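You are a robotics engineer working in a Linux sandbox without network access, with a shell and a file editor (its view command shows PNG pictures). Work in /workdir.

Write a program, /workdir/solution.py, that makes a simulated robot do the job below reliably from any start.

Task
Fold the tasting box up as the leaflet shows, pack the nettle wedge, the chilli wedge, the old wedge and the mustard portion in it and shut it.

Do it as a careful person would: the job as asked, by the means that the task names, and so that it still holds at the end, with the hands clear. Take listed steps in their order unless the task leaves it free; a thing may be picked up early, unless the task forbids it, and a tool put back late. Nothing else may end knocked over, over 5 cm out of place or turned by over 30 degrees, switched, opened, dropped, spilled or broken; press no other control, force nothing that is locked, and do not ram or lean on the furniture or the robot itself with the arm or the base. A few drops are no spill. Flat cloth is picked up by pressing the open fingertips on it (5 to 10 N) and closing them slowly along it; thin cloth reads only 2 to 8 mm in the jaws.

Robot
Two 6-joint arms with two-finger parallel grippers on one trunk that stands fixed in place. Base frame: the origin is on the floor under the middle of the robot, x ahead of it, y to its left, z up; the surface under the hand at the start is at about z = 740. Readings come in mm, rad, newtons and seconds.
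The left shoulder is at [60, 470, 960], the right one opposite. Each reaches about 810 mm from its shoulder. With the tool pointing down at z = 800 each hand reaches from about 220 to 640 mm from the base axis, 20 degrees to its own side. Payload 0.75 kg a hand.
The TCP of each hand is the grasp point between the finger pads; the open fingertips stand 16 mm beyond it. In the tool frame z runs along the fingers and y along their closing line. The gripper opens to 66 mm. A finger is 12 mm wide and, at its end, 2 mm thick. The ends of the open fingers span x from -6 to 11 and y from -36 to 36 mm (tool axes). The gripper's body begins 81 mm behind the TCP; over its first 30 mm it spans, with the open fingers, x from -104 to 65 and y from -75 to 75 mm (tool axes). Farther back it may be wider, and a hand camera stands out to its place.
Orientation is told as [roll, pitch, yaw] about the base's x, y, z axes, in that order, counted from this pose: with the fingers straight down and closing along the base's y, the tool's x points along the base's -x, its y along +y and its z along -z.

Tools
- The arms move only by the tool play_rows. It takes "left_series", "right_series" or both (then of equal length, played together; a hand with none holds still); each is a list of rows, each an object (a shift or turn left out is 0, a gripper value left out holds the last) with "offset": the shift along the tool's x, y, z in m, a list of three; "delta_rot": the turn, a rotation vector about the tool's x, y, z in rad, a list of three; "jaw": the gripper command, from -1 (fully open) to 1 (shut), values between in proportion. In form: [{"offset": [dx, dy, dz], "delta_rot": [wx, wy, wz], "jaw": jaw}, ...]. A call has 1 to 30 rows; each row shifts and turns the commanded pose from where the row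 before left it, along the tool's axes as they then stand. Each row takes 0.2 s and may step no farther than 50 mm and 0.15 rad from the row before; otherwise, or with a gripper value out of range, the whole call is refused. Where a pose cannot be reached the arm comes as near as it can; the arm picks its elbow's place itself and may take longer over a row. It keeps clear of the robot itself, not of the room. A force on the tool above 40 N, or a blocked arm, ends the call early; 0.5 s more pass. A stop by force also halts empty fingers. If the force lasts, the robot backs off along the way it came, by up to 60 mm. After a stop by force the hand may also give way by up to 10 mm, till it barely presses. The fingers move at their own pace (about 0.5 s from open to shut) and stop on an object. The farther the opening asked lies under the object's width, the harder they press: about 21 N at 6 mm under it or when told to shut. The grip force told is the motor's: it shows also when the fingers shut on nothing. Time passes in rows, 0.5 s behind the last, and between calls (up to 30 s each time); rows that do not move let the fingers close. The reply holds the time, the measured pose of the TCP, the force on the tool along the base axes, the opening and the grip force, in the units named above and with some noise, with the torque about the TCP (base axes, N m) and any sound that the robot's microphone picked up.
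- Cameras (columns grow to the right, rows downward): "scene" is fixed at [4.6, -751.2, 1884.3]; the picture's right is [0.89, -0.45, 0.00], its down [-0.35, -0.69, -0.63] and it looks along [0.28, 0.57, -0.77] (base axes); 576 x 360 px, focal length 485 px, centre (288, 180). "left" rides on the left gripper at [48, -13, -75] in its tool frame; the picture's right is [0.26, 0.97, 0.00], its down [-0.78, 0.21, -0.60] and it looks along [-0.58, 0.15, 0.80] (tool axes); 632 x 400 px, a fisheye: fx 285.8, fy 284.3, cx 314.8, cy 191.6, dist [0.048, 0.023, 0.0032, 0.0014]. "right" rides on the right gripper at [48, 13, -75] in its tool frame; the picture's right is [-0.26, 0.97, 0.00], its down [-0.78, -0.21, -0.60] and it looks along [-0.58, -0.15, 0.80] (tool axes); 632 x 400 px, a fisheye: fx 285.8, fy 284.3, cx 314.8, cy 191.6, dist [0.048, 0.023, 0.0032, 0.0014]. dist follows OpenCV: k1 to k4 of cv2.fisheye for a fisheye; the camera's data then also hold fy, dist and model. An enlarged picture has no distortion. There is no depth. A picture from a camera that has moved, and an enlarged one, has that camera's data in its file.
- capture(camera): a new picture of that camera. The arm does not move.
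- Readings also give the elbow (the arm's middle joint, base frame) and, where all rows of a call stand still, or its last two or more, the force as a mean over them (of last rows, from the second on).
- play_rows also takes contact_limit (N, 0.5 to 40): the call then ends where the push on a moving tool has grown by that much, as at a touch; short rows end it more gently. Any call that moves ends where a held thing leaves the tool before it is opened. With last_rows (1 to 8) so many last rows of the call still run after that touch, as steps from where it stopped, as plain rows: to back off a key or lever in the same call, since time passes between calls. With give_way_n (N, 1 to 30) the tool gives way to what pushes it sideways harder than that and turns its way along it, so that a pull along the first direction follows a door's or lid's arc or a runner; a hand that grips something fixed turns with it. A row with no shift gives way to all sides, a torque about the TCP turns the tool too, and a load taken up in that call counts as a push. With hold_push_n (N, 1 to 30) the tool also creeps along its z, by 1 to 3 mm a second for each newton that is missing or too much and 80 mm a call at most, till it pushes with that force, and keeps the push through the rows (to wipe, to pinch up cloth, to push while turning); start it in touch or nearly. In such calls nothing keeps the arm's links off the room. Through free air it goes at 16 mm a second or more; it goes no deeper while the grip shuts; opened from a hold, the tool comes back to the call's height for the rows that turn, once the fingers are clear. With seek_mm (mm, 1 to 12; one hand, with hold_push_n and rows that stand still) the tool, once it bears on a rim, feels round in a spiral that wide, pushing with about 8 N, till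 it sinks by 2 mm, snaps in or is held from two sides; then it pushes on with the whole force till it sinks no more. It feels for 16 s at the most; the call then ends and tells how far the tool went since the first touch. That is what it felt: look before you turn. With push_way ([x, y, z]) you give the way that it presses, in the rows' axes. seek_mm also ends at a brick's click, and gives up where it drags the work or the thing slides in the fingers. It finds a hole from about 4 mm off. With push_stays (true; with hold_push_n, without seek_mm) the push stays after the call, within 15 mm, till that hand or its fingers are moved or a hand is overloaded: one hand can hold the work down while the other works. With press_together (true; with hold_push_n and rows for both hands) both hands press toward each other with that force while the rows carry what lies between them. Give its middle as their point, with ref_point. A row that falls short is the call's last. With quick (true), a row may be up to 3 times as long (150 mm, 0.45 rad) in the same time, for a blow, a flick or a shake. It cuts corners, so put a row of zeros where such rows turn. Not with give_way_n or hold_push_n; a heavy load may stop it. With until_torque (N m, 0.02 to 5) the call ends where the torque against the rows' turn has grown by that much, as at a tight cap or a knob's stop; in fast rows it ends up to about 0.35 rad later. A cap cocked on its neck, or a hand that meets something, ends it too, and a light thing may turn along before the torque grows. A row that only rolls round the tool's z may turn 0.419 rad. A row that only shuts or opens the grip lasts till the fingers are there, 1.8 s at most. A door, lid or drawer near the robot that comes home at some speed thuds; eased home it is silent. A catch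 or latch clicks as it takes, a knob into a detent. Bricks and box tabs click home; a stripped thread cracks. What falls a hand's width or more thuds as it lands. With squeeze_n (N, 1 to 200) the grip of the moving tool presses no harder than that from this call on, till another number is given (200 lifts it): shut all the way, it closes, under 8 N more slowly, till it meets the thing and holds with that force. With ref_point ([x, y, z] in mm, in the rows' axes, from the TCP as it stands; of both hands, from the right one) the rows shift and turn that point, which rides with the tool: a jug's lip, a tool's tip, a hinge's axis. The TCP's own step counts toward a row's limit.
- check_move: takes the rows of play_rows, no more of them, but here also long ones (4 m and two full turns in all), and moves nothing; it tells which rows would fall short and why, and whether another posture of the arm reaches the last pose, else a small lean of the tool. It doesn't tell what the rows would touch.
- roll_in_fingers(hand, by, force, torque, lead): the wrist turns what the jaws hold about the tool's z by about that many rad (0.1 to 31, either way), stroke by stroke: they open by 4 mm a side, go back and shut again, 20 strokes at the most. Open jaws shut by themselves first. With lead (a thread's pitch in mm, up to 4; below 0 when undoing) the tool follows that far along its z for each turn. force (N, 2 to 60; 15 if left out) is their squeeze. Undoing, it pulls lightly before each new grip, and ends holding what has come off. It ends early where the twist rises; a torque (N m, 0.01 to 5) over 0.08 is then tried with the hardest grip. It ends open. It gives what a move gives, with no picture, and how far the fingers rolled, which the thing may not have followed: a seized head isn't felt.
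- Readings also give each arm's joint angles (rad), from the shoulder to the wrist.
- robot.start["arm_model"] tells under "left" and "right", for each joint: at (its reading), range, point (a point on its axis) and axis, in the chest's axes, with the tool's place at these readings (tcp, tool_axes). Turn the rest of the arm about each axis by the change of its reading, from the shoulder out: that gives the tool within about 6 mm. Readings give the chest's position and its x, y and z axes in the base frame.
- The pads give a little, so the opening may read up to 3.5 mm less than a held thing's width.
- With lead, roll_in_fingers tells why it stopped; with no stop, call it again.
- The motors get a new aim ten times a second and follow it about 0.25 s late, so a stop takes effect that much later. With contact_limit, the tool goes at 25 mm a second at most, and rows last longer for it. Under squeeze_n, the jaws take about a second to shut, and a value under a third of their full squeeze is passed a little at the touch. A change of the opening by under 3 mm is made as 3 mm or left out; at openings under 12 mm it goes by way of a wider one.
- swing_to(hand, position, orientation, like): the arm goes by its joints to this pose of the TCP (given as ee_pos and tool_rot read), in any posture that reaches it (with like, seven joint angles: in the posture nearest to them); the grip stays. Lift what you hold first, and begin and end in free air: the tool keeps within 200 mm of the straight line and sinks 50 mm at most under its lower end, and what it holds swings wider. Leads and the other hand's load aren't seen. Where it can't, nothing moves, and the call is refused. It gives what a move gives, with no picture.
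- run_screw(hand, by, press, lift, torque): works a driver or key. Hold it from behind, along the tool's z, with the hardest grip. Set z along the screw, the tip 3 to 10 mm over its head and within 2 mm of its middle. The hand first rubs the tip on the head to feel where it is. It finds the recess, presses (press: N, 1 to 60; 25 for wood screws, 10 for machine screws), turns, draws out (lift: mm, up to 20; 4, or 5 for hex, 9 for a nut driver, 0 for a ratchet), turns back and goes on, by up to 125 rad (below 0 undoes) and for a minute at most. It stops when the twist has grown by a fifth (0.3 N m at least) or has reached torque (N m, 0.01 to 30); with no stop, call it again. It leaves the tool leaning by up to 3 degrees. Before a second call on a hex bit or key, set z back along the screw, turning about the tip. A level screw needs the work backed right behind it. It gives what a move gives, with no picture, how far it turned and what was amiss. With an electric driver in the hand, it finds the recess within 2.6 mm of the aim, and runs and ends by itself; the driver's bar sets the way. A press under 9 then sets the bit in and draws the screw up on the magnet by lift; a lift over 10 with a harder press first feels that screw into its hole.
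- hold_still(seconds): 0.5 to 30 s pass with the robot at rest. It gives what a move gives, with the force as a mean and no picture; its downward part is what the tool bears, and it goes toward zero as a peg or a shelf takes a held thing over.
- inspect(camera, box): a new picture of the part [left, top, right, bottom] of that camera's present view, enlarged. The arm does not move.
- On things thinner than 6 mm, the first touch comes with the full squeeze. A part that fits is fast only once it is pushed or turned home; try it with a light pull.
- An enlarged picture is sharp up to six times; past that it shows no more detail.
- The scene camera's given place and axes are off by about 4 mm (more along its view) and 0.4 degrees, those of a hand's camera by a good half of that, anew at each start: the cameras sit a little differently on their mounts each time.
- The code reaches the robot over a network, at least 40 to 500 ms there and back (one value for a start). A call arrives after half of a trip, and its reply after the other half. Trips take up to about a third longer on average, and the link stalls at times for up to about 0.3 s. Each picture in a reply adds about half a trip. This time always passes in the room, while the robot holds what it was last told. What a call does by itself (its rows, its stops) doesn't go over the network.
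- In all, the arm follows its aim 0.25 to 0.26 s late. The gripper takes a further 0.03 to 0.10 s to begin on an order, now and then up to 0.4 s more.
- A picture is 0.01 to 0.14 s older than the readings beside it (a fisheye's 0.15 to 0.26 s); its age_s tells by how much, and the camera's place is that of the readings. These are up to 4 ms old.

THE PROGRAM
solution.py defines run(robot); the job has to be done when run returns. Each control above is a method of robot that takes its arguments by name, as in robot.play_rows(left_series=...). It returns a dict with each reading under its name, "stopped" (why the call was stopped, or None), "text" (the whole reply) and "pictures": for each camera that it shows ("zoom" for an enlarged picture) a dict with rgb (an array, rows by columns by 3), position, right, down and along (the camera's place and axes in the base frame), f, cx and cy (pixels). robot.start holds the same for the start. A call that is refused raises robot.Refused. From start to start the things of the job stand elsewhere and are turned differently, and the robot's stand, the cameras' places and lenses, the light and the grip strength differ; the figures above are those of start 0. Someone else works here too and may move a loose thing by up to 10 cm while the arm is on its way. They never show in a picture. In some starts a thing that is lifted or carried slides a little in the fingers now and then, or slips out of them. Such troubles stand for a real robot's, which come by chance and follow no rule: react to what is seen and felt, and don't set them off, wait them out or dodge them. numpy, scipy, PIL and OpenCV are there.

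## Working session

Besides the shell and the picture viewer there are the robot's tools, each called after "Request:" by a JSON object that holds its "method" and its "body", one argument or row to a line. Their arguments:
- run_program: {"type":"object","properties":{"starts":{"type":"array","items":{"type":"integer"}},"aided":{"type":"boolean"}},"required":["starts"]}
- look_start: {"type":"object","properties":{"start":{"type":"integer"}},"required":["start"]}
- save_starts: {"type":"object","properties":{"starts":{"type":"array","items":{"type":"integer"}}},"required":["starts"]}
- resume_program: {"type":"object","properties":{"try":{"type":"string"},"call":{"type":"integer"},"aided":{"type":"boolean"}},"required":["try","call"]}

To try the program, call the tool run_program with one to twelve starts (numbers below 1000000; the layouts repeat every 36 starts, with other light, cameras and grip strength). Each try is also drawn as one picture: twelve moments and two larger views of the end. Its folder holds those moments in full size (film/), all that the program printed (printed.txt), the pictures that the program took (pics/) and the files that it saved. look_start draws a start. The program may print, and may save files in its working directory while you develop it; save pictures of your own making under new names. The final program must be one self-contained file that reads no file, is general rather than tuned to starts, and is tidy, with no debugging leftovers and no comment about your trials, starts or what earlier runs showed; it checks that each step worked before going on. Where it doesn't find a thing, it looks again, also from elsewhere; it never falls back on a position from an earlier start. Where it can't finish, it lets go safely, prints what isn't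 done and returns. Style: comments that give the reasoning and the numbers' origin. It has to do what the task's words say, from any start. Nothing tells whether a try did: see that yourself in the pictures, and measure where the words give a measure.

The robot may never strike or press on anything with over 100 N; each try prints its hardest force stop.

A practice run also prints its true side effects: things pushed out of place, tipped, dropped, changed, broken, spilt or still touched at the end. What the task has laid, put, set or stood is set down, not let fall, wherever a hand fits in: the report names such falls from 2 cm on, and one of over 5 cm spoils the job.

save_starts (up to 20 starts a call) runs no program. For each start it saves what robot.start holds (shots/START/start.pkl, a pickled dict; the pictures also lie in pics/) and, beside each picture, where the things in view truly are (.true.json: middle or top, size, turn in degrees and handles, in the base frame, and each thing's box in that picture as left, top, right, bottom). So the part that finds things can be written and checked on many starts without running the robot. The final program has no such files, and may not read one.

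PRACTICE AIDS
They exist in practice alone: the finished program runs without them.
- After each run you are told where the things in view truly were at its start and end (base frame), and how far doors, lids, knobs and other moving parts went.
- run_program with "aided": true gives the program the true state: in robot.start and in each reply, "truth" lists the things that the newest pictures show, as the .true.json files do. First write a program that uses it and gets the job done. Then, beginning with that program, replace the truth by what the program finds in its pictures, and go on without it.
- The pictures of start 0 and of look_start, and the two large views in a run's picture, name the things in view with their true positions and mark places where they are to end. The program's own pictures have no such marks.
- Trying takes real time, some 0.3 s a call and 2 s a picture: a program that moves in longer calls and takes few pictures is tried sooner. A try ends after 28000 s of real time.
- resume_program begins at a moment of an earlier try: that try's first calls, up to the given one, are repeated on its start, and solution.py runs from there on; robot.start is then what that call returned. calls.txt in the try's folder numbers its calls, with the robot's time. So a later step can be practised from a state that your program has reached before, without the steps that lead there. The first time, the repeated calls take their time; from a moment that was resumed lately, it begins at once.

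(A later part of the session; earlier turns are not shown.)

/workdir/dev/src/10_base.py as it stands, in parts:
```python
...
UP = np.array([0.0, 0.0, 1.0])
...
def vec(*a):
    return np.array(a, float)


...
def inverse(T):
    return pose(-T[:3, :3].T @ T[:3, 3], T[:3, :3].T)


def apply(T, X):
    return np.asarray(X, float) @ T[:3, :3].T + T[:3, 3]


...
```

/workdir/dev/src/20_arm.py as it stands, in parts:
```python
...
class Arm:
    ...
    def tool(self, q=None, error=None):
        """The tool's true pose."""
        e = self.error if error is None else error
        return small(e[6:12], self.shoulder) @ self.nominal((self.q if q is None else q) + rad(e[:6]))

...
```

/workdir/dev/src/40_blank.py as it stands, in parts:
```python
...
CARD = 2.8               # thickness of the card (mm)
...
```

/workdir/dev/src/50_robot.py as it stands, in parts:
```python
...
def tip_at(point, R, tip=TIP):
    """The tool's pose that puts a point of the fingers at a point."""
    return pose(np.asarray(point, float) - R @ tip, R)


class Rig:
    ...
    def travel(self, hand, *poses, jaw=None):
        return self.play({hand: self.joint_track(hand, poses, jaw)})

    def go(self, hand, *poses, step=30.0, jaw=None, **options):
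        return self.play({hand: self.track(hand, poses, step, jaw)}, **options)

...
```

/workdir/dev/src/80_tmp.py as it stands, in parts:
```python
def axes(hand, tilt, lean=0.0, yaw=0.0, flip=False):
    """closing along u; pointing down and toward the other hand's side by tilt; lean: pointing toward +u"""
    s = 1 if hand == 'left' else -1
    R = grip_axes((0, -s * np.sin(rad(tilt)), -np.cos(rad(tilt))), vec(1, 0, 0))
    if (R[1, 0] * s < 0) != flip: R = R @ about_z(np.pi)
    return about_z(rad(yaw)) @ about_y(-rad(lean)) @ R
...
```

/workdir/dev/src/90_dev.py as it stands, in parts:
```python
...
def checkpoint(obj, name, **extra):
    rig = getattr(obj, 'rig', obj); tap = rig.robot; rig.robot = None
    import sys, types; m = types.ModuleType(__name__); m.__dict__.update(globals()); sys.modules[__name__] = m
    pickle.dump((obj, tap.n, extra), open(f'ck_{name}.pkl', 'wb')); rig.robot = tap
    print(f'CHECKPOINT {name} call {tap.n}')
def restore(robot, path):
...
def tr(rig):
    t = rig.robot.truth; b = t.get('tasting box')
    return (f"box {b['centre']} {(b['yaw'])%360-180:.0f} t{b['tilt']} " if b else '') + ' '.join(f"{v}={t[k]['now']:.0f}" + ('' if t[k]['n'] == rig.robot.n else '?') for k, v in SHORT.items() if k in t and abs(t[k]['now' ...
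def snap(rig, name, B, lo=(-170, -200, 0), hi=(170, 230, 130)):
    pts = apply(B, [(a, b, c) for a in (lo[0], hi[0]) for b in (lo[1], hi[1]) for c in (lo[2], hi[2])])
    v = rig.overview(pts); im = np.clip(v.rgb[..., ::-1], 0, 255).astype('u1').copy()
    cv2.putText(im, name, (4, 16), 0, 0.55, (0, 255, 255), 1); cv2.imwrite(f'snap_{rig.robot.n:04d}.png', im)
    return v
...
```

```bash
cd /workdir; cat dev/src/10_base.py dev/src/20_arm.py dev/src/30_vision.py
```

```text
"""Fold the tasting box, pack it and shut it."""
import cv2
import numpy as np
from scipy.ndimage import map_coordinates
from scipy.spatial.transform import Rotation

TABLE = 740.0            # height of the table top (mm), from the task sheet
UP = np.array([0.0, 0.0, 1.0])
rad, deg = np.radians, np.degrees


class Trouble(Exception):
    """A step did not work, and trying again would not help."""


# ---------------------------------------------------------------------------------------------
# Poses are 4 x 4 matrices in mm.
# ---------------------------------------------------------------------------------------------

def vec(*a):
    return np.array(a, float)


def unit(v):
    v = np.asarray(v, float)
    return v / (np.linalg.norm(v, axis=-1, keepdims=True) + 1e-12)


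def turn(w):
    """Rotation matrix of a rotation vector."""
    return cv2.Rodrigues(np.array(w, float))[0]


def turn_of(R):
    return Rotation.from_matrix(R).as_rotvec()


def pose(p=(0, 0, 0), R=None):
    T = np.eye(4)
    T[:3, 3] = p
    if R is not None:
        T[:3, :3] = R
    return T


def inverse(T):
    return pose(-T[:3, :3].T @ T[:3, 3], T[:3, :3].T)


def apply(T, X):
    return np.asarray(X, float) @ T[:3, :3].T + T[:3, 3]


def about(point, w):
    """The turn by the rotation vector w about a point."""
    R = turn(w)
    return pose(point - R @ point, R)


def small(x, point=np.zeros(3)):
    """A correction of x[:3] mm and x[3:] degrees about a point."""
    return pose(x[:3]) @ about(point, rad(x[3:]))


def flat(x, y, yaw):
    """The frame of something that lies on the table."""
    return pose((x, y, TABLE), turn(UP * yaw))


def between(A, B, s):
    return pose(A[:3, 3] + s * (B[:3, 3] - A[:3, 3]),
                A[:3, :3] @ turn(s * turn_of(A[:3, :3].T @ B[:3, :3])))


def gap(A, B):
    """Distance (mm) and angle (rad) between two poses."""
    return (np.linalg.norm(A[:3, 3] - B[:3, 3]),
            np.linalg.norm(turn_of(A[:3, :3].T @ B[:3, :3])))


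# ---------------------------------------------------------------------------------------------
# The arms
# ---------------------------------------------------------------------------------------------

HANDS = ("left", "right")
TOOL_DOWN = np.diag([-1.0, 1.0, -1.0])      # the tool's axes at roll = pitch = yaw = 0
UPPER_ARM = vec(59.5, 0, 300)               # link lengths, from robot.start["arm_model"]
FOREARM, WRIST_TO_TCP = 300.0, 199.8
Q_MIN = vec(-3.054, -1.815, 0.035, -3.054, -1.833, -3.054)
Q_MAX = vec(3.054, 1.222, 3.107, 3.054, 2.199, 3.054)
TIP = vec(2.5, 0, 16)                       # middle of the shut fingertips, in the tool frame
# Each joint sags under the weight that it bears, and stops short of its command by its friction,
# which grows with that weight. The numbers are fitted to the joints' readings in free air; with
# them in the command, the tool's error falls from 8 mm to 1 mm.
WEIGHTS = vec(2.26 / 300, 4.66 / 300, 1.0)            # of elbow, wrist (per mm) and hand
SAG = rad([0, 0.13, 0.13, 0.45, 0.33, 0])             # per unit of their moment
FRICTION, FRICTION_BY_SAG = rad([0.26, 0.16, 0.17, 0.07, 0.05, 0.31]), 0.47
STIFFNESS = 1000 * vec(90, 265, 240, 55, 100, 30)     # N mm per rad, from pressing on a table


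def about_y(a):
    c, s = np.cos(a), np.sin(a)
    return np.array([[c, 0, s], [0, 1, 0], [-s, 0, c]])


def about_z(a):
    c, s = np.cos(a), np.sin(a)
    return np.array([[c, -s, 0], [s, c, 0], [0, 0, 1]])


class Arm:
    """Kinematics and state of one arm.

    `nominal` poses are those that the robot reads and is commanded in. True poses follow from
    them by `error`: six joint offsets, the pose of the arm's foot and that of its camera.
    """

    def __init__(self, name, start):
        self.name = name
        self.side = 1 if name == "left" else -1
        self.shoulder = vec(60, 470 * self.side, 960)
        self.signs = vec(-self.side, 1, 1, -self.side, 1, -self.side)
        self.error = np.zeros(18)
        self.read(start)
        self.mount = inverse(self.nominal(self.q)) @ camera_pose(start["pictures"][name])
        self.bias = np.zeros(6)             # what the command has to make up for besides sag
        self.jaw = 66.0
        self.restart(self.nominal(self.q), self.q)

    def restart(self, command, aim):
        self.command = command              # the pose that the robot adds the next row to
        self.aim = aim                      # where the joints are meant to be
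        self.push = np.zeros(3)             # the force that the fingertips are meant to push with
        self.strain = np.zeros(6)           # how far the command lies beyond the aim for that
        self.way = np.zeros(6)              # the way each joint last went, -1 to 1

    def read(self, reply):
        name = self.name
        R = Rotation.from_euler("xyz", reply[name + "_tool_rot"]).as_matrix() @ TOOL_DOWN
        joints = np.array(reply[name + "_joint angles"])[[0, 1, 3, 4, 5, 6]] * self.signs
        # The pose is read more finely than the joints, but fixes them badly near a singularity.
        q = self.joints_for(pose(reply[name + "_ee_pos"], R), joints)
        self.q = q if q is not None and np.abs(q - joints).max() < 0.005 else joints
        self.width = reply[name + "_gripper_width"]
        self.force = np.array(reply[name + "_wrist_force"])

    def links(self, q):
        """Elbow, wrist and the tool's axes."""
        A = about_z(q[0]) @ about_y(q[1])
        B = A @ about_y(q[2])
        elbow = self.shoulder + A @ UPPER_ARM
        return elbow, elbow + B[:, 2] * FOREARM, B @ about_z(q[3]) @ about_y(q[4]) @ about_z(q[5])

    def nominal(self, q):
        _, wrist, R = self.links(q)
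        return pose(wrist + R[:, 2] * WRIST_TO_TCP, R)

    def joints_for(self, T, near):
        """Elbow-up joints for a nominal pose, the wrist as near as can be to `near`."""
        w = T[:3, 3] - WRIST_TO_TCP * T[:3, 2] - self.shoulder
        upper, crook = np.linalg.norm(UPPER_ARM), np.arctan2(UPPER_ARM[0], UPPER_ARM[2])
        c = (w @ w - upper ** 2 - FOREARM ** 2) / (2 * upper * FOREARM)
        if abs(c) > 1:
            return None
        bend = np.arccos(c)
        q1 = np.arctan2(w[1], w[0])
        q2 = (np.arctan2(np.hypot(w[0], w[1]), w[2]) - crook
              - np.arctan2(FOREARM * np.sin(bend), upper + FOREARM * c))
        q3 = bend + crook
        M = (about_z(q1) @ about_y(q2 + q3)).T @ T[:3, :3]
        both = [vec(q1, q2, q3, np.arctan2(s * M[1, 2], s * M[0, 2]),
                    s * np.arccos(np.clip(M[2, 2], -1, 1)), np.arctan2(s * M[2, 1], -s * M[2, 0]))
                for s in (1, -1)]
        return both[0] if near is None else min(both, key=lambda q: np.abs(q - near).sum())

    def tool(self, q=None, error=None):
        """The tool's true pose."""
        e = self.error if error is None else error
        return small(e[6:12], self.shoulder) @ self.nominal((self.q if q is None else q) + rad(e[:6]))

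    def camera(self, q, error=None):
        e = self.error if error is None else error
        return self.tool(q, e) @ self.mount @ small(e[12:])

    def tip(self):
        return apply(self.tool(), TIP)

    def solve(self, T, near=None):
        """The joints, as they are read, that put the tool truly at T; None if there are none."""
        offsets = rad(self.error[:6])
        q = self.joints_for(inverse(small(self.error[6:12], self.shoulder)) @ T,
                            None if near is None else near + offsets)
        if q is None:
            return None
        q = q - offsets
        # With the elbow straighter than 0.2 rad, the allowance for friction would be out of reach.
        fits = (q > Q_MIN + 0.03).all() and (q < Q_MAX - 0.03).all() and q[2] > 0.4
        return q if fits else None

    def loads(self, q, push):
        """How far the joints give under the arm's weight, and under a push of the fingertips."""
        def energies(q):
            elbow, wrist, R = self.links(q)
            tip = wrist + R @ (TIP + UP * WRIST_TO_TCP)
            return vec(WEIGHTS @ (elbow[2], wrist[2], R[2, 2]), tip @ push)

        slopes = (np.array([energies(q + d) for d in np.eye(6) * 1e-4]) - energies(q)) / 1e-4
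        return slopes[:, 0] * SAG, slopes[:, 1] / STIFFNESS

    def row(self, q, jaw=None, push=None):
        """The row that takes the joints to q, and pushes there. It moves the book-keeping on."""
        self.push = np.zeros(3) if push is None else push
        sag, strain = self.loads(q, self.push)
        self.way = np.clip(self.way + (q + strain - self.aim - self.strain) / rad(0.08), -1, 1)
        self.aim, self.strain = q, strain
        friction = FRICTION + FRICTION_BY_SAG * np.abs(sag + strain)
        command = self.nominal(q + sag + strain + friction * self.way + self.bias)
        step = inverse(self.command) @ command
        self.command = command
        row = {"offset": (step[:3, 3] / 1000).tolist(), "delta_rot": turn_of(step[:3, :3]).tolist()}
        if jaw is not None and jaw != self.jaw:
            self.jaw = jaw
            row["jaw"] = float(np.clip(1 - jaw / 33, -1, 1))
        return row


# ---------------------------------------------------------------------------------------------
# Pictures
# ---------------------------------------------------------------------------------------------

def camera_pose(picture):
    R = np.stack([picture["right"], picture["down"], picture["along"]], 1)
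    return pose(picture["position"], Rotation.from_matrix(R).as_matrix())


class View:
    """A picture, the true pose T of its camera, and the colour measures taken from it."""

    def __init__(self, picture, T):
        self.lens = {k: picture[k] for k in ("f", "fy", "cx", "cy", "dist") if k in picture}
        self.T = T
        self.rgb = cv2.GaussianBlur(picture["rgb"].astype(np.float32), (0, 0), 0.7)
        self.light = self.rgb.sum(2)
        # Red against green: brown card reads about +0.06, the green table -0.12, greys near 0.
        self.red = (self.rgb[..., 0] - self.rgb[..., 1]) / (self.light + 30)

    def project(self, X, T=None):
        T = self.T if T is None else T
        Y = (X - T[:3, 3]) @ T[:3, :3]
        lens = self.lens
        if lens.get("dist") is not None:
            r = np.hypot(Y[..., 0], Y[..., 1]) + 1e-9
            t = np.arctan2(r, Y[..., 2])
            s = t * np.polyval(np.r_[lens["dist"][::-1], 1], t * t) / r
        else:
            s = 1 / np.maximum(Y[..., 2], 1.0)
        return np.stack([lens["f"] * Y[..., 0] * s + lens["cx"],
                         lens.get("fy", lens["f"]) * Y[..., 1] * s + lens["cy"]], -1)

    def sample(self, image, px):
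        """The image's values at pixels; nan outside it."""
        return map_coordinates(image, [px[..., 1] - 0.5, px[..., 0] - 0.5], order=1, cval=np.nan)
```

```bash
cd /workdir; cat dev/src/40_blank.py dev/src/50_robot.py
```

```text
# ---------------------------------------------------------------------------------------------
# The flat blank: finding it, and calibrating the arms and cameras on it
# ---------------------------------------------------------------------------------------------
# The box frame has its origin on the table under the middle of the box's floor. Its u axis
# points away from the robot and v to the robot's left, where the front wall is.

CARD = 2.8               # thickness of the card (mm)
# Half of the outline (u, v), measured in pictures and scaled by the floor's 183 x 193 mm.
HALF_OUTLINE = [
    (34, 209.4), (35, 212.4), (66, 212.4), (67, 209.4), (86.5, 209.4), (89, 156.4), (89, 149.6),
    (91.5, 149.6), (91.5, 96.5), (94, 96.5), (94, 154), (133, 154), (143.2, 134), (143.2, 93.2),
    (145, 93.2), (145, -93.2), (143.2, -93.2), (143.2, -133), (133, -153), (94, -153),
    (94, -96.5), (91.5, -96.5), (91.5, -149.5), (87, -149.5), (87, -154.3), (100, -158),
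    (112, -170), (122, -184), (132.4, -203), (132.4, -307.6), (87, -326), (87, -332.7),
    (82.5, -332.7), (70.5, -377.3)]
OUTLINE = np.vstack([HALF_OUTLINE, (np.array(HALF_OUTLINE) * [-1, 1])[::-1]])


def outline_points(step=4.0):
    """Points along the blank's outline and the outward normals there, without the narrow cuts."""
    points, normals = [], []
    for a, b in zip(OUTLINE, np.roll(OUTLINE, -1, 0)):
        length, along = np.linalg.norm(b - a), unit(b - a)
        if length < 9 or (a[0] == b[0] and 90 < abs(a[0]) < 95):
            continue
        for s in np.arange(3, length - 2.9, step):
            points.append([*(a + along * s), 0])
            normals.append([-along[1], along[0], 0])
    return np.array(points), np.array(normals)


RIM, RIM_OUT = outline_points()


def find_edges(view, X, along, out, reach):
    """Look for the border from card to table across each of the edge points X.

    Gives the pixels found, the normals searched along, and which searches found a border.
    """
    px = view.project(X)
    tangent = view.project(X + along) - px
    normal = unit(np.stack([-tangent[:, 1], tangent[:, 0]], 1))
    normal *= np.sign((normal * (view.project(X + out) - px)).sum(1))[:, None]
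    steps = np.arange(-reach - 3, reach + 3.01, 0.5)
    red = view.sample(view.red, px[:, None] + normal[:, None] * steps[None, :, None])
    drop = np.nan_to_num(red[:, 5:-7] - red[:, 7:-5])
    score = drop * ((red[:, :-12] > 0.025) & (red[:, 12:] < -0.045))
    rows, best = np.arange(len(px)), score.argmax(1)
    found = (score[rows, best] > 0.01) & (best > 0) & (best < score.shape[1] - 1)
    best = np.clip(best, 1, score.shape[1] - 2)
    a, b, c = (drop[rows, best + k] for k in (-1, 0, 1))
    shift = steps[best + 6] + 0.5 * np.clip(0.5 * (a - c) / (a - 2 * b + c - 1e-9), -1, 1)
    return px + normal * shift[:, None], normal, found


def match_outline(view, blank, reach):
    """Outline points (box frame) that the view shows, with their pixels and normals."""
    X = RIM.copy()
    # Seen from outside, the card's lower edge borders on the table; from inside, its upper edge.
    X[:, 2] = np.where(((apply(inverse(blank), view.T[:3, 3]) - X) * RIM_OUT).sum(1) > 0, 0, CARD)
    out = RIM_OUT @ blank[:3, :3].T
    px, normal, found = find_edges(view, apply(blank, X), np.cross(UP, out), out, reach)
    return X[found], px[found], normal[found]


def robust_fit(residuals, x, prior, spread, scale, rounds=4):
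    """Gauss-Newton with Cauchy weights of the given scale, and a prior on every parameter."""
    x = np.array(x, float)
    for _ in range(rounds):
        r = residuals(x)
        J = np.stack([(residuals(x + d) - r) / 1e-3 for d in np.eye(len(x)) * 1e-3], 1)
        w = 1 / (1 + (r / scale) ** 2) / scale ** 2
        H = J.T @ (J * w[:, None]) + np.diag(1 / spread ** 2)
        x -= np.linalg.solve(H, J.T @ (w * r) + (x - prior) / spread ** 2)
    return x, np.linalg.inv(H)


def table_map(view, image, height=0.0, cell=4.0):
    """An image laid onto the table's plane: the cells' x and y, and the values."""
    x, y = np.meshgrid(np.arange(100, 900, cell), np.arange(-760, 760, cell), indexing="ij")
    X = np.stack([x, y, np.full_like(x, TABLE + height)], -1)
    return x, y, view.sample(image, view.project(X))


def search_blank(views):
    """Rough place (x, y, yaw) of the flat blank: card inside its outline and table around it."""
    evidence = 0
    for view in views:
        x, y, red = table_map(view, view.red)
        light = table_map(view, view.light)[2]
        evidence = evidence + ((red > 0.03) & (light > 150)) * 1.0 - (red < -0.045)
    best = (-np.inf, None)
    for yaw in rad(np.arange(-60, 61, 2)):
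        corners = (OUTLINE @ about_z(yaw)[:2, :2].T / 4 + 110)[:, ::-1]
        shape = cv2.fillPoly(np.zeros((221, 221), np.uint8), [np.round(corners).astype(np.int32)], 1)
        kernel = 2.0 * shape - cv2.dilate(shape, np.ones((13, 13), np.uint8))
        score = cv2.filter2D(evidence.astype(np.float32), -1, kernel.astype(np.float32),
                             borderType=cv2.BORDER_CONSTANT) / shape.sum() / len(views)
        at = np.unravel_index(score.argmax(), score.shape)
        if score[at] > best[0]:
            best = (score[at], vec(x[at], y[at], yaw))
    return best


def fit_blank(views, place, reaches=(24, 12, 6, 3, 3)):
    """Refine the blank's place in calibrated views. Also gives how many outline points fit."""
    start = place * [1, 1, 100]
    x = start
    for reach in reaches:
        seen = [(v, *match_outline(v, flat(x[0], x[1], x[2] / 100), reach)) for v in views]

        def residuals(x):
            blank = flat(x[0], x[1], x[2] / 100)
            return np.concatenate([((v.project(apply(blank, X)) - px) * n).sum(1)
                                   for v, X, px, n in seen])

        x, _ = robust_fit(residuals, x, start, vec(30, 30, 10), max(0.5, reach / 6))
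    return x / [1, 1, 100], int((np.abs(residuals(x)) < 1).sum())


def lock_on(view, blank):
    """Match the outline in a view whose camera may be 20 mm and 6 degrees off its given pose."""
    given, centre = view.T, apply(view.T, (0, 0, 90))     # the errors turn about the fingertips
    x = np.zeros(6)
    for reach in (45, 30, 16, 8, 4, 3):
        view.T = small(x, centre) @ given
        X, px, normal = match_outline(view, blank, reach)
        if len(X) < 30:
            view.T = given
            return None

        def residuals(x):
            return ((view.project(apply(blank, X), small(x, centre) @ given) - px) * normal).sum(1)

        x, _ = robust_fit(residuals, x, np.zeros(6), vec(4, 4, 4, 1.5, 1.5, 1.5), max(0.5, reach / 6))
    view.T = given
    return (X, px, normal) if np.median(np.abs(residuals(x))) < 0.5 else None


# Spreads of the errors, from the task sheet: joint offsets (degrees), then the arm's foot, the
# hand camera and the scene camera (mm and degrees).
ARM_SPREAD = vec(1, 1, 1, 3, 3, 3, 6, 6, 6, 0.5, 0.5, 0.5, 2.5, 2.5, 5, 0.3, 0.3, 0.3)
SCENE_SPREAD = vec(4, 4, 8, 0.4, 0.4, 0.4)


def adjust(arms, shots, scene, place):
    """Fit all errors and the blank's place to matched outlines.

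    `shots` are (hand or None for the scene camera, joints, view, matches). Gives the median
    misfit of each shot in pixels, the scene camera's pose and the blank's place.
    """
    def unpack(x):
        errors = {"left": x[:18], "right": x[18:36]}
        cameras = [arms[h].camera(q, errors[h]) if h else scene @ small(x[36:42])
                   for h, q, _, _ in shots]
        return errors, cameras, flat(x[42], x[43], rad(x[44]))

    def misfits(x):
        _, cameras, blank = unpack(x)
        return [((view.project(apply(blank, X), T) - px) * n).sum(1)
                for T, (_, _, view, (X, px, n)) in zip(cameras, shots)]

    prior = np.r_[np.zeros(42), place[:2], deg(place[2])]
    # Neighbouring outline points share their errors, so the priors get the weight of ten.
    spread = np.r_[ARM_SPREAD, ARM_SPREAD, SCENE_SPREAD, 50, 50, 10] / 3
    x = prior.copy()
    for scale in (20, 5, 1.5, 0.6, 0.5):
        x, _ = robust_fit(lambda x: np.concatenate(misfits(x)), x, prior, spread, scale, rounds=2)
    for hand, error in unpack(x)[0].items():
        arms[hand].error = error
    return ([np.median(np.abs(r)) for r in misfits(x)], scene @ small(x[36:42]),
            vec(x[42], x[43], rad(x[44])))


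# ---------------------------------------------------------------------------------------------
# Moving and looking
# ---------------------------------------------------------------------------------------------

def grip_axes(pointing, closing):
    """The tool's axes with the fingers pointing one way and closing along (nearly) another."""
    z = unit(pointing)
    y = unit(closing - z * (np.asarray(closing) @ z))
    return np.stack([np.cross(y, z), y, z], 1)


def tip_at(point, R, tip=TIP):
    """The tool's pose that puts a point of the fingers at a point."""
    return pose(np.asarray(point, float) - R @ tip, R)


class Rig:
    """The robot, with its errors taken out."""

    def __init__(self, robot):
        self.robot = robot
        self.arms = {hand: Arm(hand, robot.start) for hand in HANDS}
        self.scene_picture = robot.start["pictures"]["scene"]
        self.scene = camera_pose(self.scene_picture)

    def note(self, reply):
        for arm in self.arms.values():
            arm.read(reply)
        return reply

    def swing(self, hand, T):
        """Go to T through free air. Afterwards the robot's own command is known exactly."""
        arm = self.arms[hand]
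        q = arm.solve(T)
        goal = arm.nominal(q + arm.loads(q, np.zeros(3))[0] + arm.bias)
        angles = Rotation.from_matrix(goal[:3, :3] @ TOOL_DOWN).as_euler("xyz")
        like = np.insert(q * arm.signs, 2, 0.0)
        self.note(self.robot.swing_to(hand=hand, position=goal[:3, 3].tolist(),
                                      orientation=angles.tolist(), like=like.tolist()))
        arm.restart(goal, q)

    def play(self, tracks, **options):
        """Play one track of (joints, jaw) for each hand named; the shorter one waits at its end."""
        count = max(len(track) for track in tracks.values())
        for first in range(0, count, 30):
            series = {}
            for hand, track in tracks.items():
                steps = [track[min(i, len(track) - 1)] for i in range(first, min(first + 30, count))]
                series[hand + "_series"] = [self.arms[hand].row(*step) for step in steps]
            reply = self.note(self.robot.play_rows(**series, **options))
            short = [reply[key] for key in reply if "out of reach" in key]
            if reply["stopped"] or short:
                for hand in tracks:         # after a stop the command is the measured pose
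                    arm = self.arms[hand]
                    arm.restart(arm.nominal(arm.q), arm.q)
                raise Trouble("a move was stopped: " + str(reply["stopped"] or short))
        return reply

    def track(self, hand, goals, step=30.0, jaw=None):
        """Joints along straight lines through the goals, `step` mm of the fingertips to a row.

        A goal is a pose, or a pose with the jaws' opening and the force to push with there.
        """
        arm = self.arms[hand]
        q, shift = arm.aim, pose(TIP)
        last, pushed, track = arm.tool(q) @ shift, arm.push, []
        for goal in goals:
            goal, opening, push = goal if isinstance(goal, tuple) else (goal, jaw, np.zeros(3))
            goal = goal @ shift
            distance, angle = gap(last, goal)
            count = int(np.ceil(max(distance / step, angle / 0.11, np.linalg.norm(push - pushed) / 4, 1)))
            for s in np.arange(1, count + 1) / count:
                q = arm.solve(between(last, goal, s) @ inverse(shift), q)
                if q is None:
                    raise Trouble(f"the {hand} hand cannot reach {np.round(goal[:3, 3])}")
                track.append((q, opening, pushed + s * (push - pushed)))
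            last, pushed = goal, push
        return track

    def joint_track(self, hand, poses, jaw=None):
        """Joints moving evenly through the poses: for free air, where it never meets a limit."""
        arm = self.arms[hand]
        last, track = arm.aim, []
        for goal in poses:
            q = arm.solve(goal)
            if q is None:
                raise Trouble(f"the {hand} hand cannot reach {np.round(goal[:3, 3])}")
            way = [arm.nominal(last + (q - last) * s) for s in np.linspace(0, 1, 13)]
            distance, angle = 12 * np.max([gap(a, b) for a, b in zip(way, way[1:])], 0)
            count = max(1, int(np.ceil(max(distance / 35, angle / 0.11, np.abs(q - last).max() / 0.15))))
            track += [(last + (q - last) * (i + 1) / count, jaw) for i in range(count)]
            last = q
        return track

    def travel(self, hand, *poses, jaw=None):
        return self.play({hand: self.joint_track(hand, poses, jaw)})

    def go(self, hand, *poses, step=30.0, jaw=None, **options):
        return self.play({hand: self.track(hand, poses, step, jaw)}, **options)

    def go_both(self, left, right, step=30.0):
        return self.play({"left": self.track("left", left, step), "right": self.track("right", right, step)})

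    def settle(self, hand, within=1.0, tries=4):
        """In free air, close in on the pose last aimed at, and learn the sag from what is left."""
        arm = self.arms[hand]
        for _ in range(tries):
            if np.linalg.norm(arm.tip() - apply(arm.tool(arm.aim), TIP)) < within:
                break
            miss = arm.aim - arm.q
            # A joint that has to go on the way it came only needs a little more command; one that
            # has to go back has to cross its whole band of friction.
            arm.way = np.where(np.abs(miss) > rad(0.1), np.sign(miss), arm.way)
            arm.bias = np.clip(arm.bias + 0.5 * miss, -rad(1), rad(1))
            self.play({hand: [(arm.aim, None)] * 2})

    def look(self, hand):
        """A view from a hand's camera, once the arm is at rest."""
        self.note(self.robot.hold_still(seconds=0.5))
        arm = self.arms[hand]
        return View(self.robot.capture(camera=hand)["pictures"][hand], arm.camera(arm.q))

    def overview(self, points=None):
        """A view from the scene camera, enlarged to the points if there are any."""
        if points is None:
            return View(self.robot.capture(camera="scene")["pictures"]["scene"], self.scene)
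        px = View(self.scene_picture, self.scene).project(np.asarray(points))
        size = self.scene_picture["rgb"].shape[1::-1]
        low = np.clip(px.min(0) - 6, 0, np.subtract(size, 40))
        high = np.clip(px.max(0) + 6, low + 40, size)
        reply = self.robot.inspect(camera="scene", box=[int(v) for v in (*low, *high)])
        return View(reply["pictures"]["zoom"], self.scene)

    def rest_pose(self, hand):
        """High up on the hand's own side, out of the scene camera's way."""
        return tip_at((330, 400 * self.arms[hand].side, 960), TOOL_DOWN)

    def calibration_poses(self, hand, blank):
        """Poses over the blank that move every joint and keep much of the outline in view."""
        arm = self.arms[hand]
        middle = apply(blank, (0, 40 if hand == "left" else -190, 0))
        poses = []
        # Tips' shift out from the robot and toward the hand's side, height, tilt toward the
        # other side, tilt away from the robot, and roll of the hand (degrees).
        for out, aside, height, across, away, roll in (
                (-70, 30, 190, 0, -15, 0), (-20, 60, 150, 35, -15, 30), (-60, 40, 110, 45, 0, 80),
                (10, 20, 130, 35, 10, 110), (-30, 20, 170, 10, 10, 60), (-90, -60, 120, 20, -20, 20),
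                (-60, -40, 90, 35, -10, -35), (-20, -20, 140, 30, 10, -90), (-90, 50, 100, 5, -25, -30)):
            point = middle + (out, aside * arm.side, height)
            point[0] = np.clip(point[0], 310, 470)
            R = turn(rad([-across * arm.side, -away, 0])) @ about_z(rad(roll) * arm.side) @ TOOL_DOWN
            for _ in range(12):
                q = arm.solve(tip_at(point, R))
                if q is not None and q[2] > 0.6:
                    poses.append(tip_at(point, R))
                    break
                point += 15 * unit((arm.shoulder - point) * (1, 1, 0))
        return poses

    def blank_views(self, blank):
        """Two enlarged scene views, one of each half of the blank."""
        corners = np.c_[OUTLINE, np.zeros(len(OUTLINE))]
        return [self.overview(apply(blank, part * (1.15, 1.1, 1)))
                for part in (corners[corners[:, 1] > -160], corners[corners[:, 1] < -90])]

    def find_blank(self):
        """The flat blank's place, from the scene camera."""
        score, place = search_blank([self.overview()])
        if score < 0.35:
            raise Trouble("the flat blank is not to be seen")
        return fit_blank(self.blank_views(flat(*place)), place)[0]

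    def calibrate(self):
        """Learn the arms' and cameras' errors from views of the flat blank; gives its place."""
        for hand in HANDS:
            self.swing(hand, self.rest_pose(hand))
        for _ in range(3):
            place = self.find_blank()
            blank = flat(*place)
            shots = [(None, None, view, lock_on(view, blank)) for view in self.blank_views(blank)]
            for hand, arm in self.arms.items():
                for T in self.calibration_poses(hand, blank):
                    self.travel(hand, T)
                    view = self.look(hand)
                    shots.append((hand, arm.q, view, lock_on(view, blank)))
                self.travel(hand, self.rest_pose(hand))
            # The views only belong together if nobody has moved the blank meanwhile.
            if np.abs((self.find_blank() - place) * (1, 1, 300)).max() > 1.5:
                continue
            shots = [shot for shot in shots if shot[3] is not None]
            given = camera_pose(self.scene_picture)
            misfit, self.scene, place = adjust(self.arms, shots, given, place)
            shots = [shot for shot, m in zip(shots, misfit) if m < 0.8]
            if all(sum(shot[0] == hand for shot in shots) >= 5 for hand in HANDS):
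                misfit, self.scene, place = adjust(self.arms, shots, given, place)
                print('cal', len(shots), np.round(misfit, 2), [np.round(a.error, 1) for a in self.arms.values()])
                return place
        raise Trouble("the arms could not be calibrated on the blank")
```

```bash
cd /workdir; cat dev/src/80_tmp.py dev/src/90_dev.py dev/exp/e6.py dev/build.sh dev/load.py dev/snaps.py
```

```text
def axes(hand, tilt, lean=0.0, yaw=0.0, flip=False):
    """closing along u; pointing down and toward the other hand's side by tilt; lean: pointing toward +u"""
    s = 1 if hand == 'left' else -1
    R = grip_axes((0, -s * np.sin(rad(tilt)), -np.cos(rad(tilt))), vec(1, 0, 0))
    if (R[1, 0] * s < 0) != flip: R = R @ about_z(np.pi)
    return about_z(rad(yaw)) @ about_y(-rad(lean)) @ R
def blade(R, jaw, toward=None):
    """lowest corner of the finger on the side `toward` (box frame dir)"""
    y = 0 if toward is None else np.sign(R[:, 1] @ toward) * jaw / 2
    return vec(3 - 7 * np.sign(R[2, 0]), y, 16)
def probe(rig, hand, poses):
    """check_move along nominal poses; returns text"""
    a = rig.arms[hand]; last = a.command; rows = []
    for T in poses:
        s = inverse(last) @ T; last = T
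        rows.append({"offset": (s[:3, 3] / 1000).tolist(), "delta_rot": turn_of(s[:3, :3]).tolist()})
    return rig.robot.check_move(**{hand + '_series': rows})['text']
def axv(lean, tilt=0.0, flip=False):
    """closing along v; pointing toward -v by lean, toward +u by tilt; big mount toward +u"""
    R = grip_axes((0, -np.sin(rad(lean)), -np.cos(rad(lean))), vec(0, 1, 0))
    if (R[0, 0] > 0) != flip: R = R @ about_z(np.pi)
    return about_y(-rad(tilt)) @ R
def against(rig, hand, goals, step, press):
    other = 'left' if hand == 'right' else 'right'; o = rig.arms[other]
    tk = rig.track(hand, goals, step)
    return rig.play({hand: tk, other: [(o.aim, None, -press * UP - p * (1, 1, 0)) for _, _, p in tk]})


# ======================= DEV ONLY =======================
import pickle, json, os
np.set_printoptions(precision=1, suppress=True, linewidth=220)
class Tap:
    def __init__(s, robot): s._r = robot; s.n = 0; s.last = robot.start; s.start = robot.start; s.Refused = robot.Refused; s.truth = {}; s.log = []
    def __getattr__(s, name):
        f = getattr(s._r, name)
        def call(**k):
            s.n += 1
            r = f(**k)
            if 'left_ee_pos' in r: s.last = r
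            for t in r.get('truth') or []: s.truth[t['name'].replace('tasting box ', '')] = dict(t, n=s.n)
            snd = [l for l in r['text'].split('\n') if 'sound' in l.lower() or 'heard' in l.lower() or 'click' in l.lower()]
            if snd or r['stopped']: print('   call', s.n, name, snd, r['stopped'])
            return r
        return call
def checkpoint(obj, name, **extra):
    rig = getattr(obj, 'rig', obj); tap = rig.robot; rig.robot = None
    import sys, types; m = types.ModuleType(__name__); m.__dict__.update(globals()); sys.modules[__name__] = m
    pickle.dump((obj, tap.n, extra), open(f'ck_{name}.pkl', 'wb')); rig.robot = tap
    print(f'CHECKPOINT {name} call {tap.n}')
def restore(robot, path):
    class U(pickle.Unpickler):
        def find_class(s, m, n): return globals()[n] if n in globals() and 'numpy' not in m else super().find_class(m, n)
    obj, n, extra = U(open(path, 'rb')).load(); rig = getattr(obj, 'rig', obj); rig.robot = Tap(robot); rig.robot.n = n
    for a in rig.arms.values():
        if not hasattr(a, 'strain'): a.strain = np.zeros(6)
        if not hasattr(a, 'bias'): a.bias = np.zeros(6)
        if not hasattr(a, 'push'): a.push = np.zeros(3)
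    return obj, extra
SHORT = {'right side': 'nS', 'left side': 'fS', 'right front ear': 'nFE', 'left front ear': 'fFE', 'right back ear': 'nBE', 'left back ear': 'fBE', 'front wall': 'FW', 'wall top': 'WT', 'inner wall': 'IW', 'back wall': 'BW', 'lid': 'LID', 'right lid wing': 'nW', 'left lid wing': 'fW', 'lid flap': 'FL'}
def tr(rig):
    t = rig.robot.truth; b = t.get('tasting box')
    return (f"box {b['centre']} {(b['yaw'])%360-180:.0f} t{b['tilt']} " if b else '') + ' '.join(f"{v}={t[k]['now']:.0f}" + ('' if t[k]['n'] == rig.robot.n else '?') for k, v in SHORT.items() if k in t and abs(t[k]['now']) > 0.5)
def snap(rig, name, B, lo=(-170, -200, 0), hi=(170, 230, 130)):
    pts = apply(B, [(a, b, c) for a in (lo[0], hi[0]) for b in (lo[1], hi[1]) for c in (lo[2], hi[2])])
    v = rig.overview(pts); im = np.clip(v.rgb[..., ::-1], 0, 255).astype('u1').copy()
    cv2.putText(im, name, (4, 16), 0, 0.55, (0, 255, 255), 1); cv2.imwrite(f'snap_{rig.robot.n:04d}.png', im)
    return v
def st(rig, hand, B, tag=''):
    a = rig.arms[hand]; Bi = inverse(B)
    print(tag, hand[0], 'aim', apply(Bi, apply(a.tool(a.aim), TIP)), 'tip', apply(Bi, a.tip()), 'w', a.width, 'F', B[:3, :3].T @ a.force, tr(rig))
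def run(robot):
    rig, ex = restore(robot, '/workdir/runs/008_start33/ck_cal.pkl'); B = ex['B']; RB = B[:3, :3]
    L = rig.arms['left']; H = rig.arms['right']
    snap(rig, 'start', B)
    Rr = axes('right', 30, 22); tr_ = blade(Rr, 0)
    hold = lambda z: B @ tip_at((112, -60, z), Rr, tr_)
    rig.travel('right', hold(60), jaw=0); rig.go('right', hold(10), hold(CARD), step=10)
    rig.go('right', (hold(CARD), 0, -18 * UP), (hold(CARD), 0, -18 * UP)); st(rig, 'right', B, 'hold')
    tp = vec(3, 33 * np.sign(axv(0)[1, 1]), 16)
    at = lambda v, z, lean=3: B @ tip_at((114, v, z), axv(lean, 8), tp)
    def show(tag): print(tag, apply(inverse(B) @ L.tool(), tp), L.force, tr(rig))
    def arc(a, f=4, r=60.3):
        d = vec(0, np.cos(rad(a)), np.sin(rad(a)))
        p = vec(0, 93.2, 1.4) + r * d
        return (at(p[1], p[2] - 0.6, 3 - a), 66, RB @ (-f * d))
    f = 8
    for k in range(3):
        rig.travel('left', at(161, 40), jaw=66); rig.go('left', at(161, 10), at(161, 1), (at(161, 1), 66, -2 * UP), step=10); show(f'== {f} touch')
        against(rig, 'left', [(at(153.5, 1), 66, -3 * UP), (at(153.5, 1), 66, RB @ (0, -f, -5))], 3, 18); show('edge')
        try:
          for a in (5, 10, 15, 20, 25, 30):
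            against(rig, 'left', [arc(a - 2.5, f), arc(a, f)], 3, 18); show(f'arc{a}')
            if rig.robot.truth['left front ear']['now'] < a - 8: break
        except Trouble as e: print(e)
        against(rig, 'left', [arc(a, 0), (at(165, 45), 66, 0 * UP)], 5, 10); show('free')
        if rig.robot.truth['left front ear']['now'] > 4: break
    else: return
    rig.go('left', at(165, 3, 20), at(150, 3, 20), at(135, 30, 20), at(120, 42, 20), at(165, 30, 20), step=8); show('under')
    checkpoint(rig, 'ear', B=B)
    R = axv(20, 0); tp = vec(3, 0, 16)
    def arc(a, r=45):
        d = vec(0, np.cos(rad(a)), np.sin(rad(a))); n = vec(0, np.sin(rad(a)), -np.cos(rad(a)))
        p = vec(114, 91, 1.4) + r * d + 3 * n
        return B @ tip_at(p, axv(30 if a < 100 else 15), tp)
    rig.go('left', B @ tip_at((114, 170, 30), R, tp), jaw=0); rig.go('left', arc(15, 60), jaw=0)
    for a, dwell in ((90, 0), (90, 10), (90, 30), (120, 0), (135, 0), (150, 0), (165, 0), (175, 0), (175, 20)):
        rig.go('left', *[arc(b) for b in np.arange(30, a + 1, 15)], arc(a), step=10); show(f'fold{a} {dwell}')
        if dwell: rig.note(rig.robot.hold_still(seconds=dwell))
        rig.go('left', *[arc(b) for b in np.arange(a, 29, -15)], step=10); print('     free', tr(rig))
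    rig.note(rig.robot.hold_still(seconds=30)); show('+30')
    snap(rig, 'end', B)
#!/bin/bash
cd /workdir; cat dev/src/*.py $1 > solution.py; python3 -m py_compile solution.py
import glob, pickle, sys
for f in sorted(glob.glob('/workdir/dev/src/*.py')): exec(open(f).read())
class _R:
    start = {}; Refused = Exception
def load_ck(path):
    return restore(_R, path)
import sys,glob,cv2,numpy as np
exec(open('/workdir/dev/plot.py').read())
d=sys.argv[1] if len(sys.argv)>1 and sys.argv[1]!='-' else sorted(glob.glob('/workdir/runs/*'))[-1]
fs=sorted(glob.glob(d+'/snap_*.png')); fs=eval('fs['+sys.argv[2]+']') if len(sys.argv)>2 else fs
n=int(sys.argv[3]) if len(sys.argv)>3 else 3; w=int(sys.argv[4]) if len(sys.argv)>4 else 480
cv2.imwrite('/workdir/dev/v.png',grid([cv2.resize(cv2.imread(f),(w,w*5//8),interpolation=cv2.INTER_AREA) for f in fs],n))
```

View /workdir/start0/pics/000_scene.png

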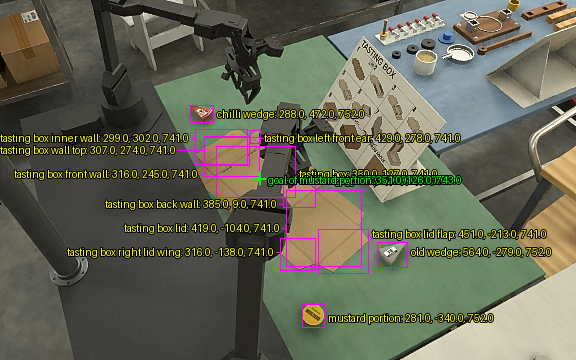

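```bash
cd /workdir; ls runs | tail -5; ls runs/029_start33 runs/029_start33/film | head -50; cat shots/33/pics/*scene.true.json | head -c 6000
```

```text
025_start33
026_start33
027_start33
028_start33
029_start33
runs/029_start33:
calls.txt
ck_ear.pkl
film
film.png
pics
printed.txt
snap_0067.png
snap_0106.png
solution.py

runs/029_start33/film:
00_83s.png
01_90s.png
02_102s.png
03_108s.png
04_114s.png
05_133s.png
06_169s.png
07_191s.png
08_205s.png
09_219s.png
10_275s.png
11_276s.png
{"time_s": 0.0, "things": [{"name": "tasting box", "centre": [382.0, 36.0, 741.0], "size": [183.0, 193.0, 3.0], "yaw": 179.0, "tilt": 0, "foot_top_z": [740.0, 743.0], "box": [208, 155, 308, 222]}, {"name": "nettle wedge", "centre": [610.0, 443.0, 752.0], "size": [83.0, 53.0, 24.0], "yaw": -72.0, "tilt": 0, "foot_top_z": [740.0, 764.0], "box": [271, 81, 294, 98]}, {"name": "tasting box inside", "top": [381.0, 34.0, 743.0], "size": [156.0, 156.0], "yaw": 179.0}, {"name": "chilli wedge", "centre": [277.0, 322.0, 752.0], "size": [83.0, 53.0, 24.0], "yaw": -84.0, "tilt": 0, "foot_top_z": [740.0, 764.0], "box": [178, 121, 197, 143]}, {"name": "old wedge", "centre": [648.0, -295.0, 752.0], "size": [83.0, 53.0, 24.0], "yaw": 108.0, "tilt": 0, "foot_top_z": [740.0, 764.0], "box": [412, 226, 453, 259]}, {"name": "mustard portion", "centre": [619.0, -426.0, 752.0], "size": [53.0, 53.0, 24.0], "yaw": 146.0, "tilt": 0, "foot_top_z": [740.0, 763.0], "box": [452, 280, 482, 309]}, {"name": "tasting box wall top", "centre": [385.0, 189.0, 741.0], "moves": "turns", "axis": [1.0, -0.02, 0.0], "pivot": [385.0, 185.0, 741.0], "now": -0.0, "shut_open": [90.0, 0.0], "box": [204, 143, 269, 159]}, {"name": "tasting box inner wall", "centre": [386.0, 218.0, 741.0], "handles": [[386.0, 237.0, 741.0]], "moves": "turns",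 "axis": [1.0, -0.02, 0.0], "pivot": [385.0, 192.0, 741.0], "now": -0.0, "shut_open": [90.0, 0.0], "box": [200, 134, 268, 158]}, {"name": "tasting box front wall", "centre": [385.0, 159.0, 741.0], "moves": "turns", "axis": [1.0, -0.02, 0.0], "pivot": [384.0, 132.0, 741.0], "now": -0.0, "shut_open": [90.0, 0.0], "box": [202, 144, 278, 171]}, {"name": "tasting box right front ear", "centre": [267.0, 161.0, 741.0], "handles": [[271.0, 184.0, 741.0]], "moves": "turns", "axis": [1.0, -0.02, 0.0], "pivot": [265.0, 132.0, 741.0], "now": -0.0, "shut_open": [90.0, 0.0], "box": [185, 159, 207, 176]}, {"name": "tasting box left front ear", "centre": [503.0, 156.0, 741.0], "handles": [[493.0, 178.0, 741.0]], "moves": "turns", "axis": [1.0, -0.02, 0.0], "pivot": [503.0, 126.0, 741.0], "now": -0.0, "shut_open": [90.0, 0.0], "box": [271, 140, 296, 155]}, {"name": "tasting box right side", "centre": [263.0, 39.0, 741.0], "moves": "turns", "axis": [0.02, 1.0, 0.0], "pivot": [290.0, 38.0, 741.0], "now": 0.0, "shut_open": [90.0, 0.0], "box": [187, 172, 230, 227]}, {"name": "tasting box left side", "centre": [500.0, 33.0, 741.0], "moves": "turns", "axis": [-0.02, -1.0, 0.0], "pivot": [473.0, 34.0, 741.0], "now": 0.0, "shut_open": [90.0, 0.0], "box": [279, 151, 328, 200]}, {"name": "tasting box right back ear", "centre": [261.0, -84.0, 741.0], "handles": [[264.0, -106.0, 741.0]], "moves": "turns", "axis": [-1.0, 0.02, 0.0], "pivot": [261.0, -54.0, 741.0], "now": 0.0, "shut_open": [90.0, 0.0], "box": [208, 221, 237, 245]}, {"name": "tasting box back wall", "centre": [378.0, -87.0, 741.0], "moves": "turns", "axis": [-1.0, 0.02, 0.0], "pivot": [379.0, -61.0, 741.0], "now": -0.0, "shut_open": [90.0, 0.0], "box": [231, 201, 318, 238]}, {"name": "tasting box right lid wing", "centre": [268.0, -206.0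, 741.0], "handles": [[251.0, -218.0, 741.0]], "moves": "turns", "axis": [0.02, 1.0, 0.0], "pivot": [289.0, -203.0, 741.0], "now": 0.0, "shut_open": [90.0, 0.0], "box": [227, 239, 269, 302]}]}
```

```bash
cd /workdir; cat > dev/exp/e10.py <<'EOF'
def run(robot):
    rig, ex = restore(robot, '/workdir/runs/008_start33/ck_cal.pkl'); B = ex['B']; RB = B[:3, :3]
    L = rig.arms['left']; H = rig.arms['right']
    v0 = 70
    def at(lam, z, w, u=86.0):
        R = axes('left', 0, lam)
        inner = vec(3, -np.sign(R[0, 1]) * w / 2, 16)
        return B @ tip_at((u, v0, z), R, inner)
    def show(tag):
        T = inverse(B) @ L.tool(); s = np.sign(T[0, 1])
        print(tag, 'in', apply(T, (3, -s * L.width / 2, 16)), 'out', apply(T, (3, s * L.width / 2, 16)), 'w', L.width, 'g', rig.robot.last['left_grasp_force'], 'F', L.force, tr(rig))
    for press, close in ((15, 56), (22, 54), (26, 52)):
        print('=====', press, close)
        rig.travel('left', at(-4, 50, 62), jaw=62); rig.go('left', at(-4, 14, 62), step=15); show('above')
        rig.go('left', at(-4, 4.3, 62), (at(-3.5, CARD, 62), 62, -press * UP), (at(-3.5, CARD, 62), 62, -press * UP), step=5); show('press')
        rig.go('left', *[(at(-3.5, CARD, 59), close, -press * UP)] * 4); show('squeeze')
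        try:
            for a in (3, 6, 10, 15, 20, 25, 30, 35):
                rig.go('left', (at(a - 3.5, CARD, 59), close, -press * UP), step=5); show(f'rot{a}')
                if rig.robot.truth['left side']['now'] < a - 10: break
        except Trouble as e: print(e)
        snap(rig, 'top', B)
        rig.go('left', (at(a - 3.5, CARD, 59), 66, -press * UP), (at(a - 3.5, CARD, 59), 66, 0 * UP), at(a - 3.5, 50, 66), step=15); show('free')
        if rig.robot.truth['left side']['now'] > 5: break
    checkpoint(rig, 'side', B=B)
EOF
dev/build.sh dev/exp/e10.py
```

```text
(no output)
```

Request:
{"method": "resume_program", "body": {
  "try": "008_start33",
  "call": 66,
  "aided": true
}}

```text
start 33: the program crashed; ended at 99 s after 10 calls; force stops 0; side effects: wj box is still touched; picture: runs/030_start33/film.png
truly, at the start (base frame, mm): tasting box middle [382.0, 36.0, 741.0], turned 179.0 degrees; nettle wedge middle [610.0, 443.0, 752.0], turned -72.0 degrees; tasting box inside top [381.0, 34.0, 743.0], turned 179.0 degrees; chilli wedge middle [277.0, 322.0, 752.0], turned -84.0 degrees; old wedge middle [648.0, -295.0, 752.0], turned 108.0 degrees; mustard portion middle [619.0, -426.0, 752.0], turned 146.0 degrees; tasting box wall top middle [385.0, 189.0, 741.0], turned to -0.0 degrees (shut 90.0, open 0.0); tasting box inner wall middle [386.0, 218.0, 741.0], turned to -0.0 degrees (shut 90.0, open 0.0); tasting box front wall middle [385.0, 159.0, 741.0], turned to -0.0 degrees (shut 90.0, open 0.0); tasting box right front ear middle [267.0, 161.0, 741.0], turned to -0.0 degrees (shut 90.0, open 0.0); tasting box left front ear middle [503.0, 156.0, 741.0], turned to -0.0 degrees (shut 90.0, open 0.0); tasting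 box right side middle [263.0, 39.0, 741.0], turned to 0.0 degrees (shut 90.0, open 0.0); tasting box left side middle [500.0, 33.0, 741.0], turned to 0.0 degrees (shut 90.0, open 0.0); tasting box right back ear middle [261.0, -84.0, 741.0], turned to 0.0 degrees (shut 90.0, open 0.0); tasting box back wall middle [378.0, -87.0, 741.0], turned to -0.0 degrees (shut 90.0, open 0.0); tasting box right lid wing middle [268.0, -206.0, 741.0], turned to 0.0 degrees (shut 90.0, open 0.0)
truly, at the end (base frame, mm): tasting box middle [379.0, 36.0, 741.0], turned 179.0 degrees; nettle wedge middle [610.0, 443.0, 752.0], turned -72.0 degrees; tasting box inside top [379.0, 34.0, 743.0], turned 179.0 degrees; chilli wedge middle [277.0, 322.0, 752.0], turned -84.0 degrees; old wedge middle [648.0, -295.0, 752.0], turned 108.0 degrees; mustard portion middle [619.0, -426.0, 752.0], turned 146.0 degrees; tasting box left front ear middle [499.0, 157.0, 742.0], turned to 0.0 degrees (shut 90.0, open 0.0); tasting box left side middle [498.0, 34.0, 742.0], turned to 0.0 degrees (shut 90.0, open 0.0); tasting box front wall middle [381.0, 159.0, 742.0], turned to 0.0 degrees (shut 90.0, open 0.0); tasting box wall top middle [382.0, 189.0, 742.0], turned to 0.0 degrees (shut 90.0, open 0.0); tasting box inner wall middle [383.0, 219.0, 742.0], turned to 0.0 degrees (shut 90.0, open 0.0); tasting box left back ear middle [495.0, -89.0, 742.0], turned to 0.0 degrees (shut 90.0, open 0.0); tasting box back wall middle [377.0, -87.0, 741.0], turned to -0.0 degrees (shut 90.0, open 0.0); tasting box right front ear middle [263.0, 161.0, 742.0], turned to 0.0 degrees (shut 90.0, open 0.0); tasting box right side middle [261.0, 38.0, 742.0], turned to 0.0 degrees (shut 90.0, open 0.0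); leaflet middle [740.0, 30.0, 873.0], turned -82.0 degrees
truly, parts that move: tasting box wall top turns from 90 (shut) to 0 (open) degrees: -0 at the start, -0 to -0 on the way, 0 at the end; tasting box inner wall turns from 90 (shut) to 0 (open) degrees: -0 at the start, -0 to -0 on the way, 0 at the end; tasting box front wall turns from 90 (shut) to 0 (open) degrees: -0 at the start, -0 to -0 on the way, 0 at the end; tasting box right front ear turns from 90 (shut) to 0 (open) degrees: -0 at the start, -0 to -0 on the way, 0 at the end; tasting box left front ear turns from 90 (shut) to 0 (open) degrees: -0 at the start, -0 to -0 on the way, 0 at the end; tasting box right side turns from 90 (shut) to 0 (open) degrees: 0 at the start, 0 to 0 on the way, 0 at the end; tasting box left side turns from 90 (shut) to 0 (open) degrees: 0 at the start, 0 to 0 on the way, 0 at the end; tasting box right back ear turns from 90 (shut) to 0 (open) degrees: 0 at the start, 0 to 0 on the way, 0 at the end
===== 15 56
above in [83.9 68.9 12.8] out [145.9  68.5   8.3] w 62.1 g 0.1 F [-0.8  1.8  1.9] box [382.0, 36.0, 741.0] -1 t0 
press in [85.4 69.   3.7] out [146.7  68.9   0. ] w 61.4 g 0.0 F [-1.   0.3 16.1] box [382.0, 36.0, 741.0] -1 t0 
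squeeze in [90.3 69.1  3.1] out [145.9  69.1   0.3] w 55.7 g 1.0 F [ 9.7 -8.1 10.2] box [382.0, 36.0, 742.0] -1 t0 
rot3 in [89.9 69.4  2.9] out [144.9  69.8   2.5] w 55.0 g 0.1 F [ 9.  -6.9 10.2] box [381.0, 36.0, 742.0] -1 t0 
rot6 in [89.8 69.4  3.1] out [144.9  69.8   5.3] w 55.2 g 0.1 F [ 8.7 -5.5 10.2] box [381.0, 36.0, 742.0] -1 t0 
rot10 in [89.5 69.5  3.4] out [144.1  70.    9.5] w 55.0 g 0.0 F [ 7.7 -6.3 10. ] box [381.0, 36.0, 742.0] -1 t0 
rot15 in [89.6 69.7  3.3] out [143.3  70.1  14.1] w 54.7 g 0.0 F [ 7.6 -6.4  9.7] box [381.0, 36.0, 742.0] -1 t0 
Traceback (most recent call last):
  File "solution.py", line 731, in run
    rig.go('left', (at(a - 3.5, CARD, 59), 66, -press * UP), (at(a - 3.5, CARD, 59), 66, 0 * UP), at(a - 3.5, 50, 66), step=15); show('free')
    ~~~~~~^^^^^^^^^^^^^^^^^^^^^^^^^^^^^^^^^^^^^^^^^^^^^^^^^^^^^^^^^^^^^^^^^^^^^^^^^^^^^^^^^^^^^^^^^^^^^^^^^^^^^^^^^^^^^^^^^^^^^
  File "solution.py", line 537, in go
    return self.play({hand: self.track(hand, poses, step, jaw)}, **options)
           ~~~~~~~~~^^^^^^^^^^^^^^^^^^^^^^^^^^^^^^^^^^^^^^^^^^^^^^^^^^^^^^^
  File "solution.py", line 494, in play
    raise Trouble("a move was stopped: " + str(reply["stopped"] or short))
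<run_path>.Trouble: a move was stopped: ["row 1 (row 1: the arm can't take that pose from this posture; short by 0.0 mm and 0.052 rad)"]
```

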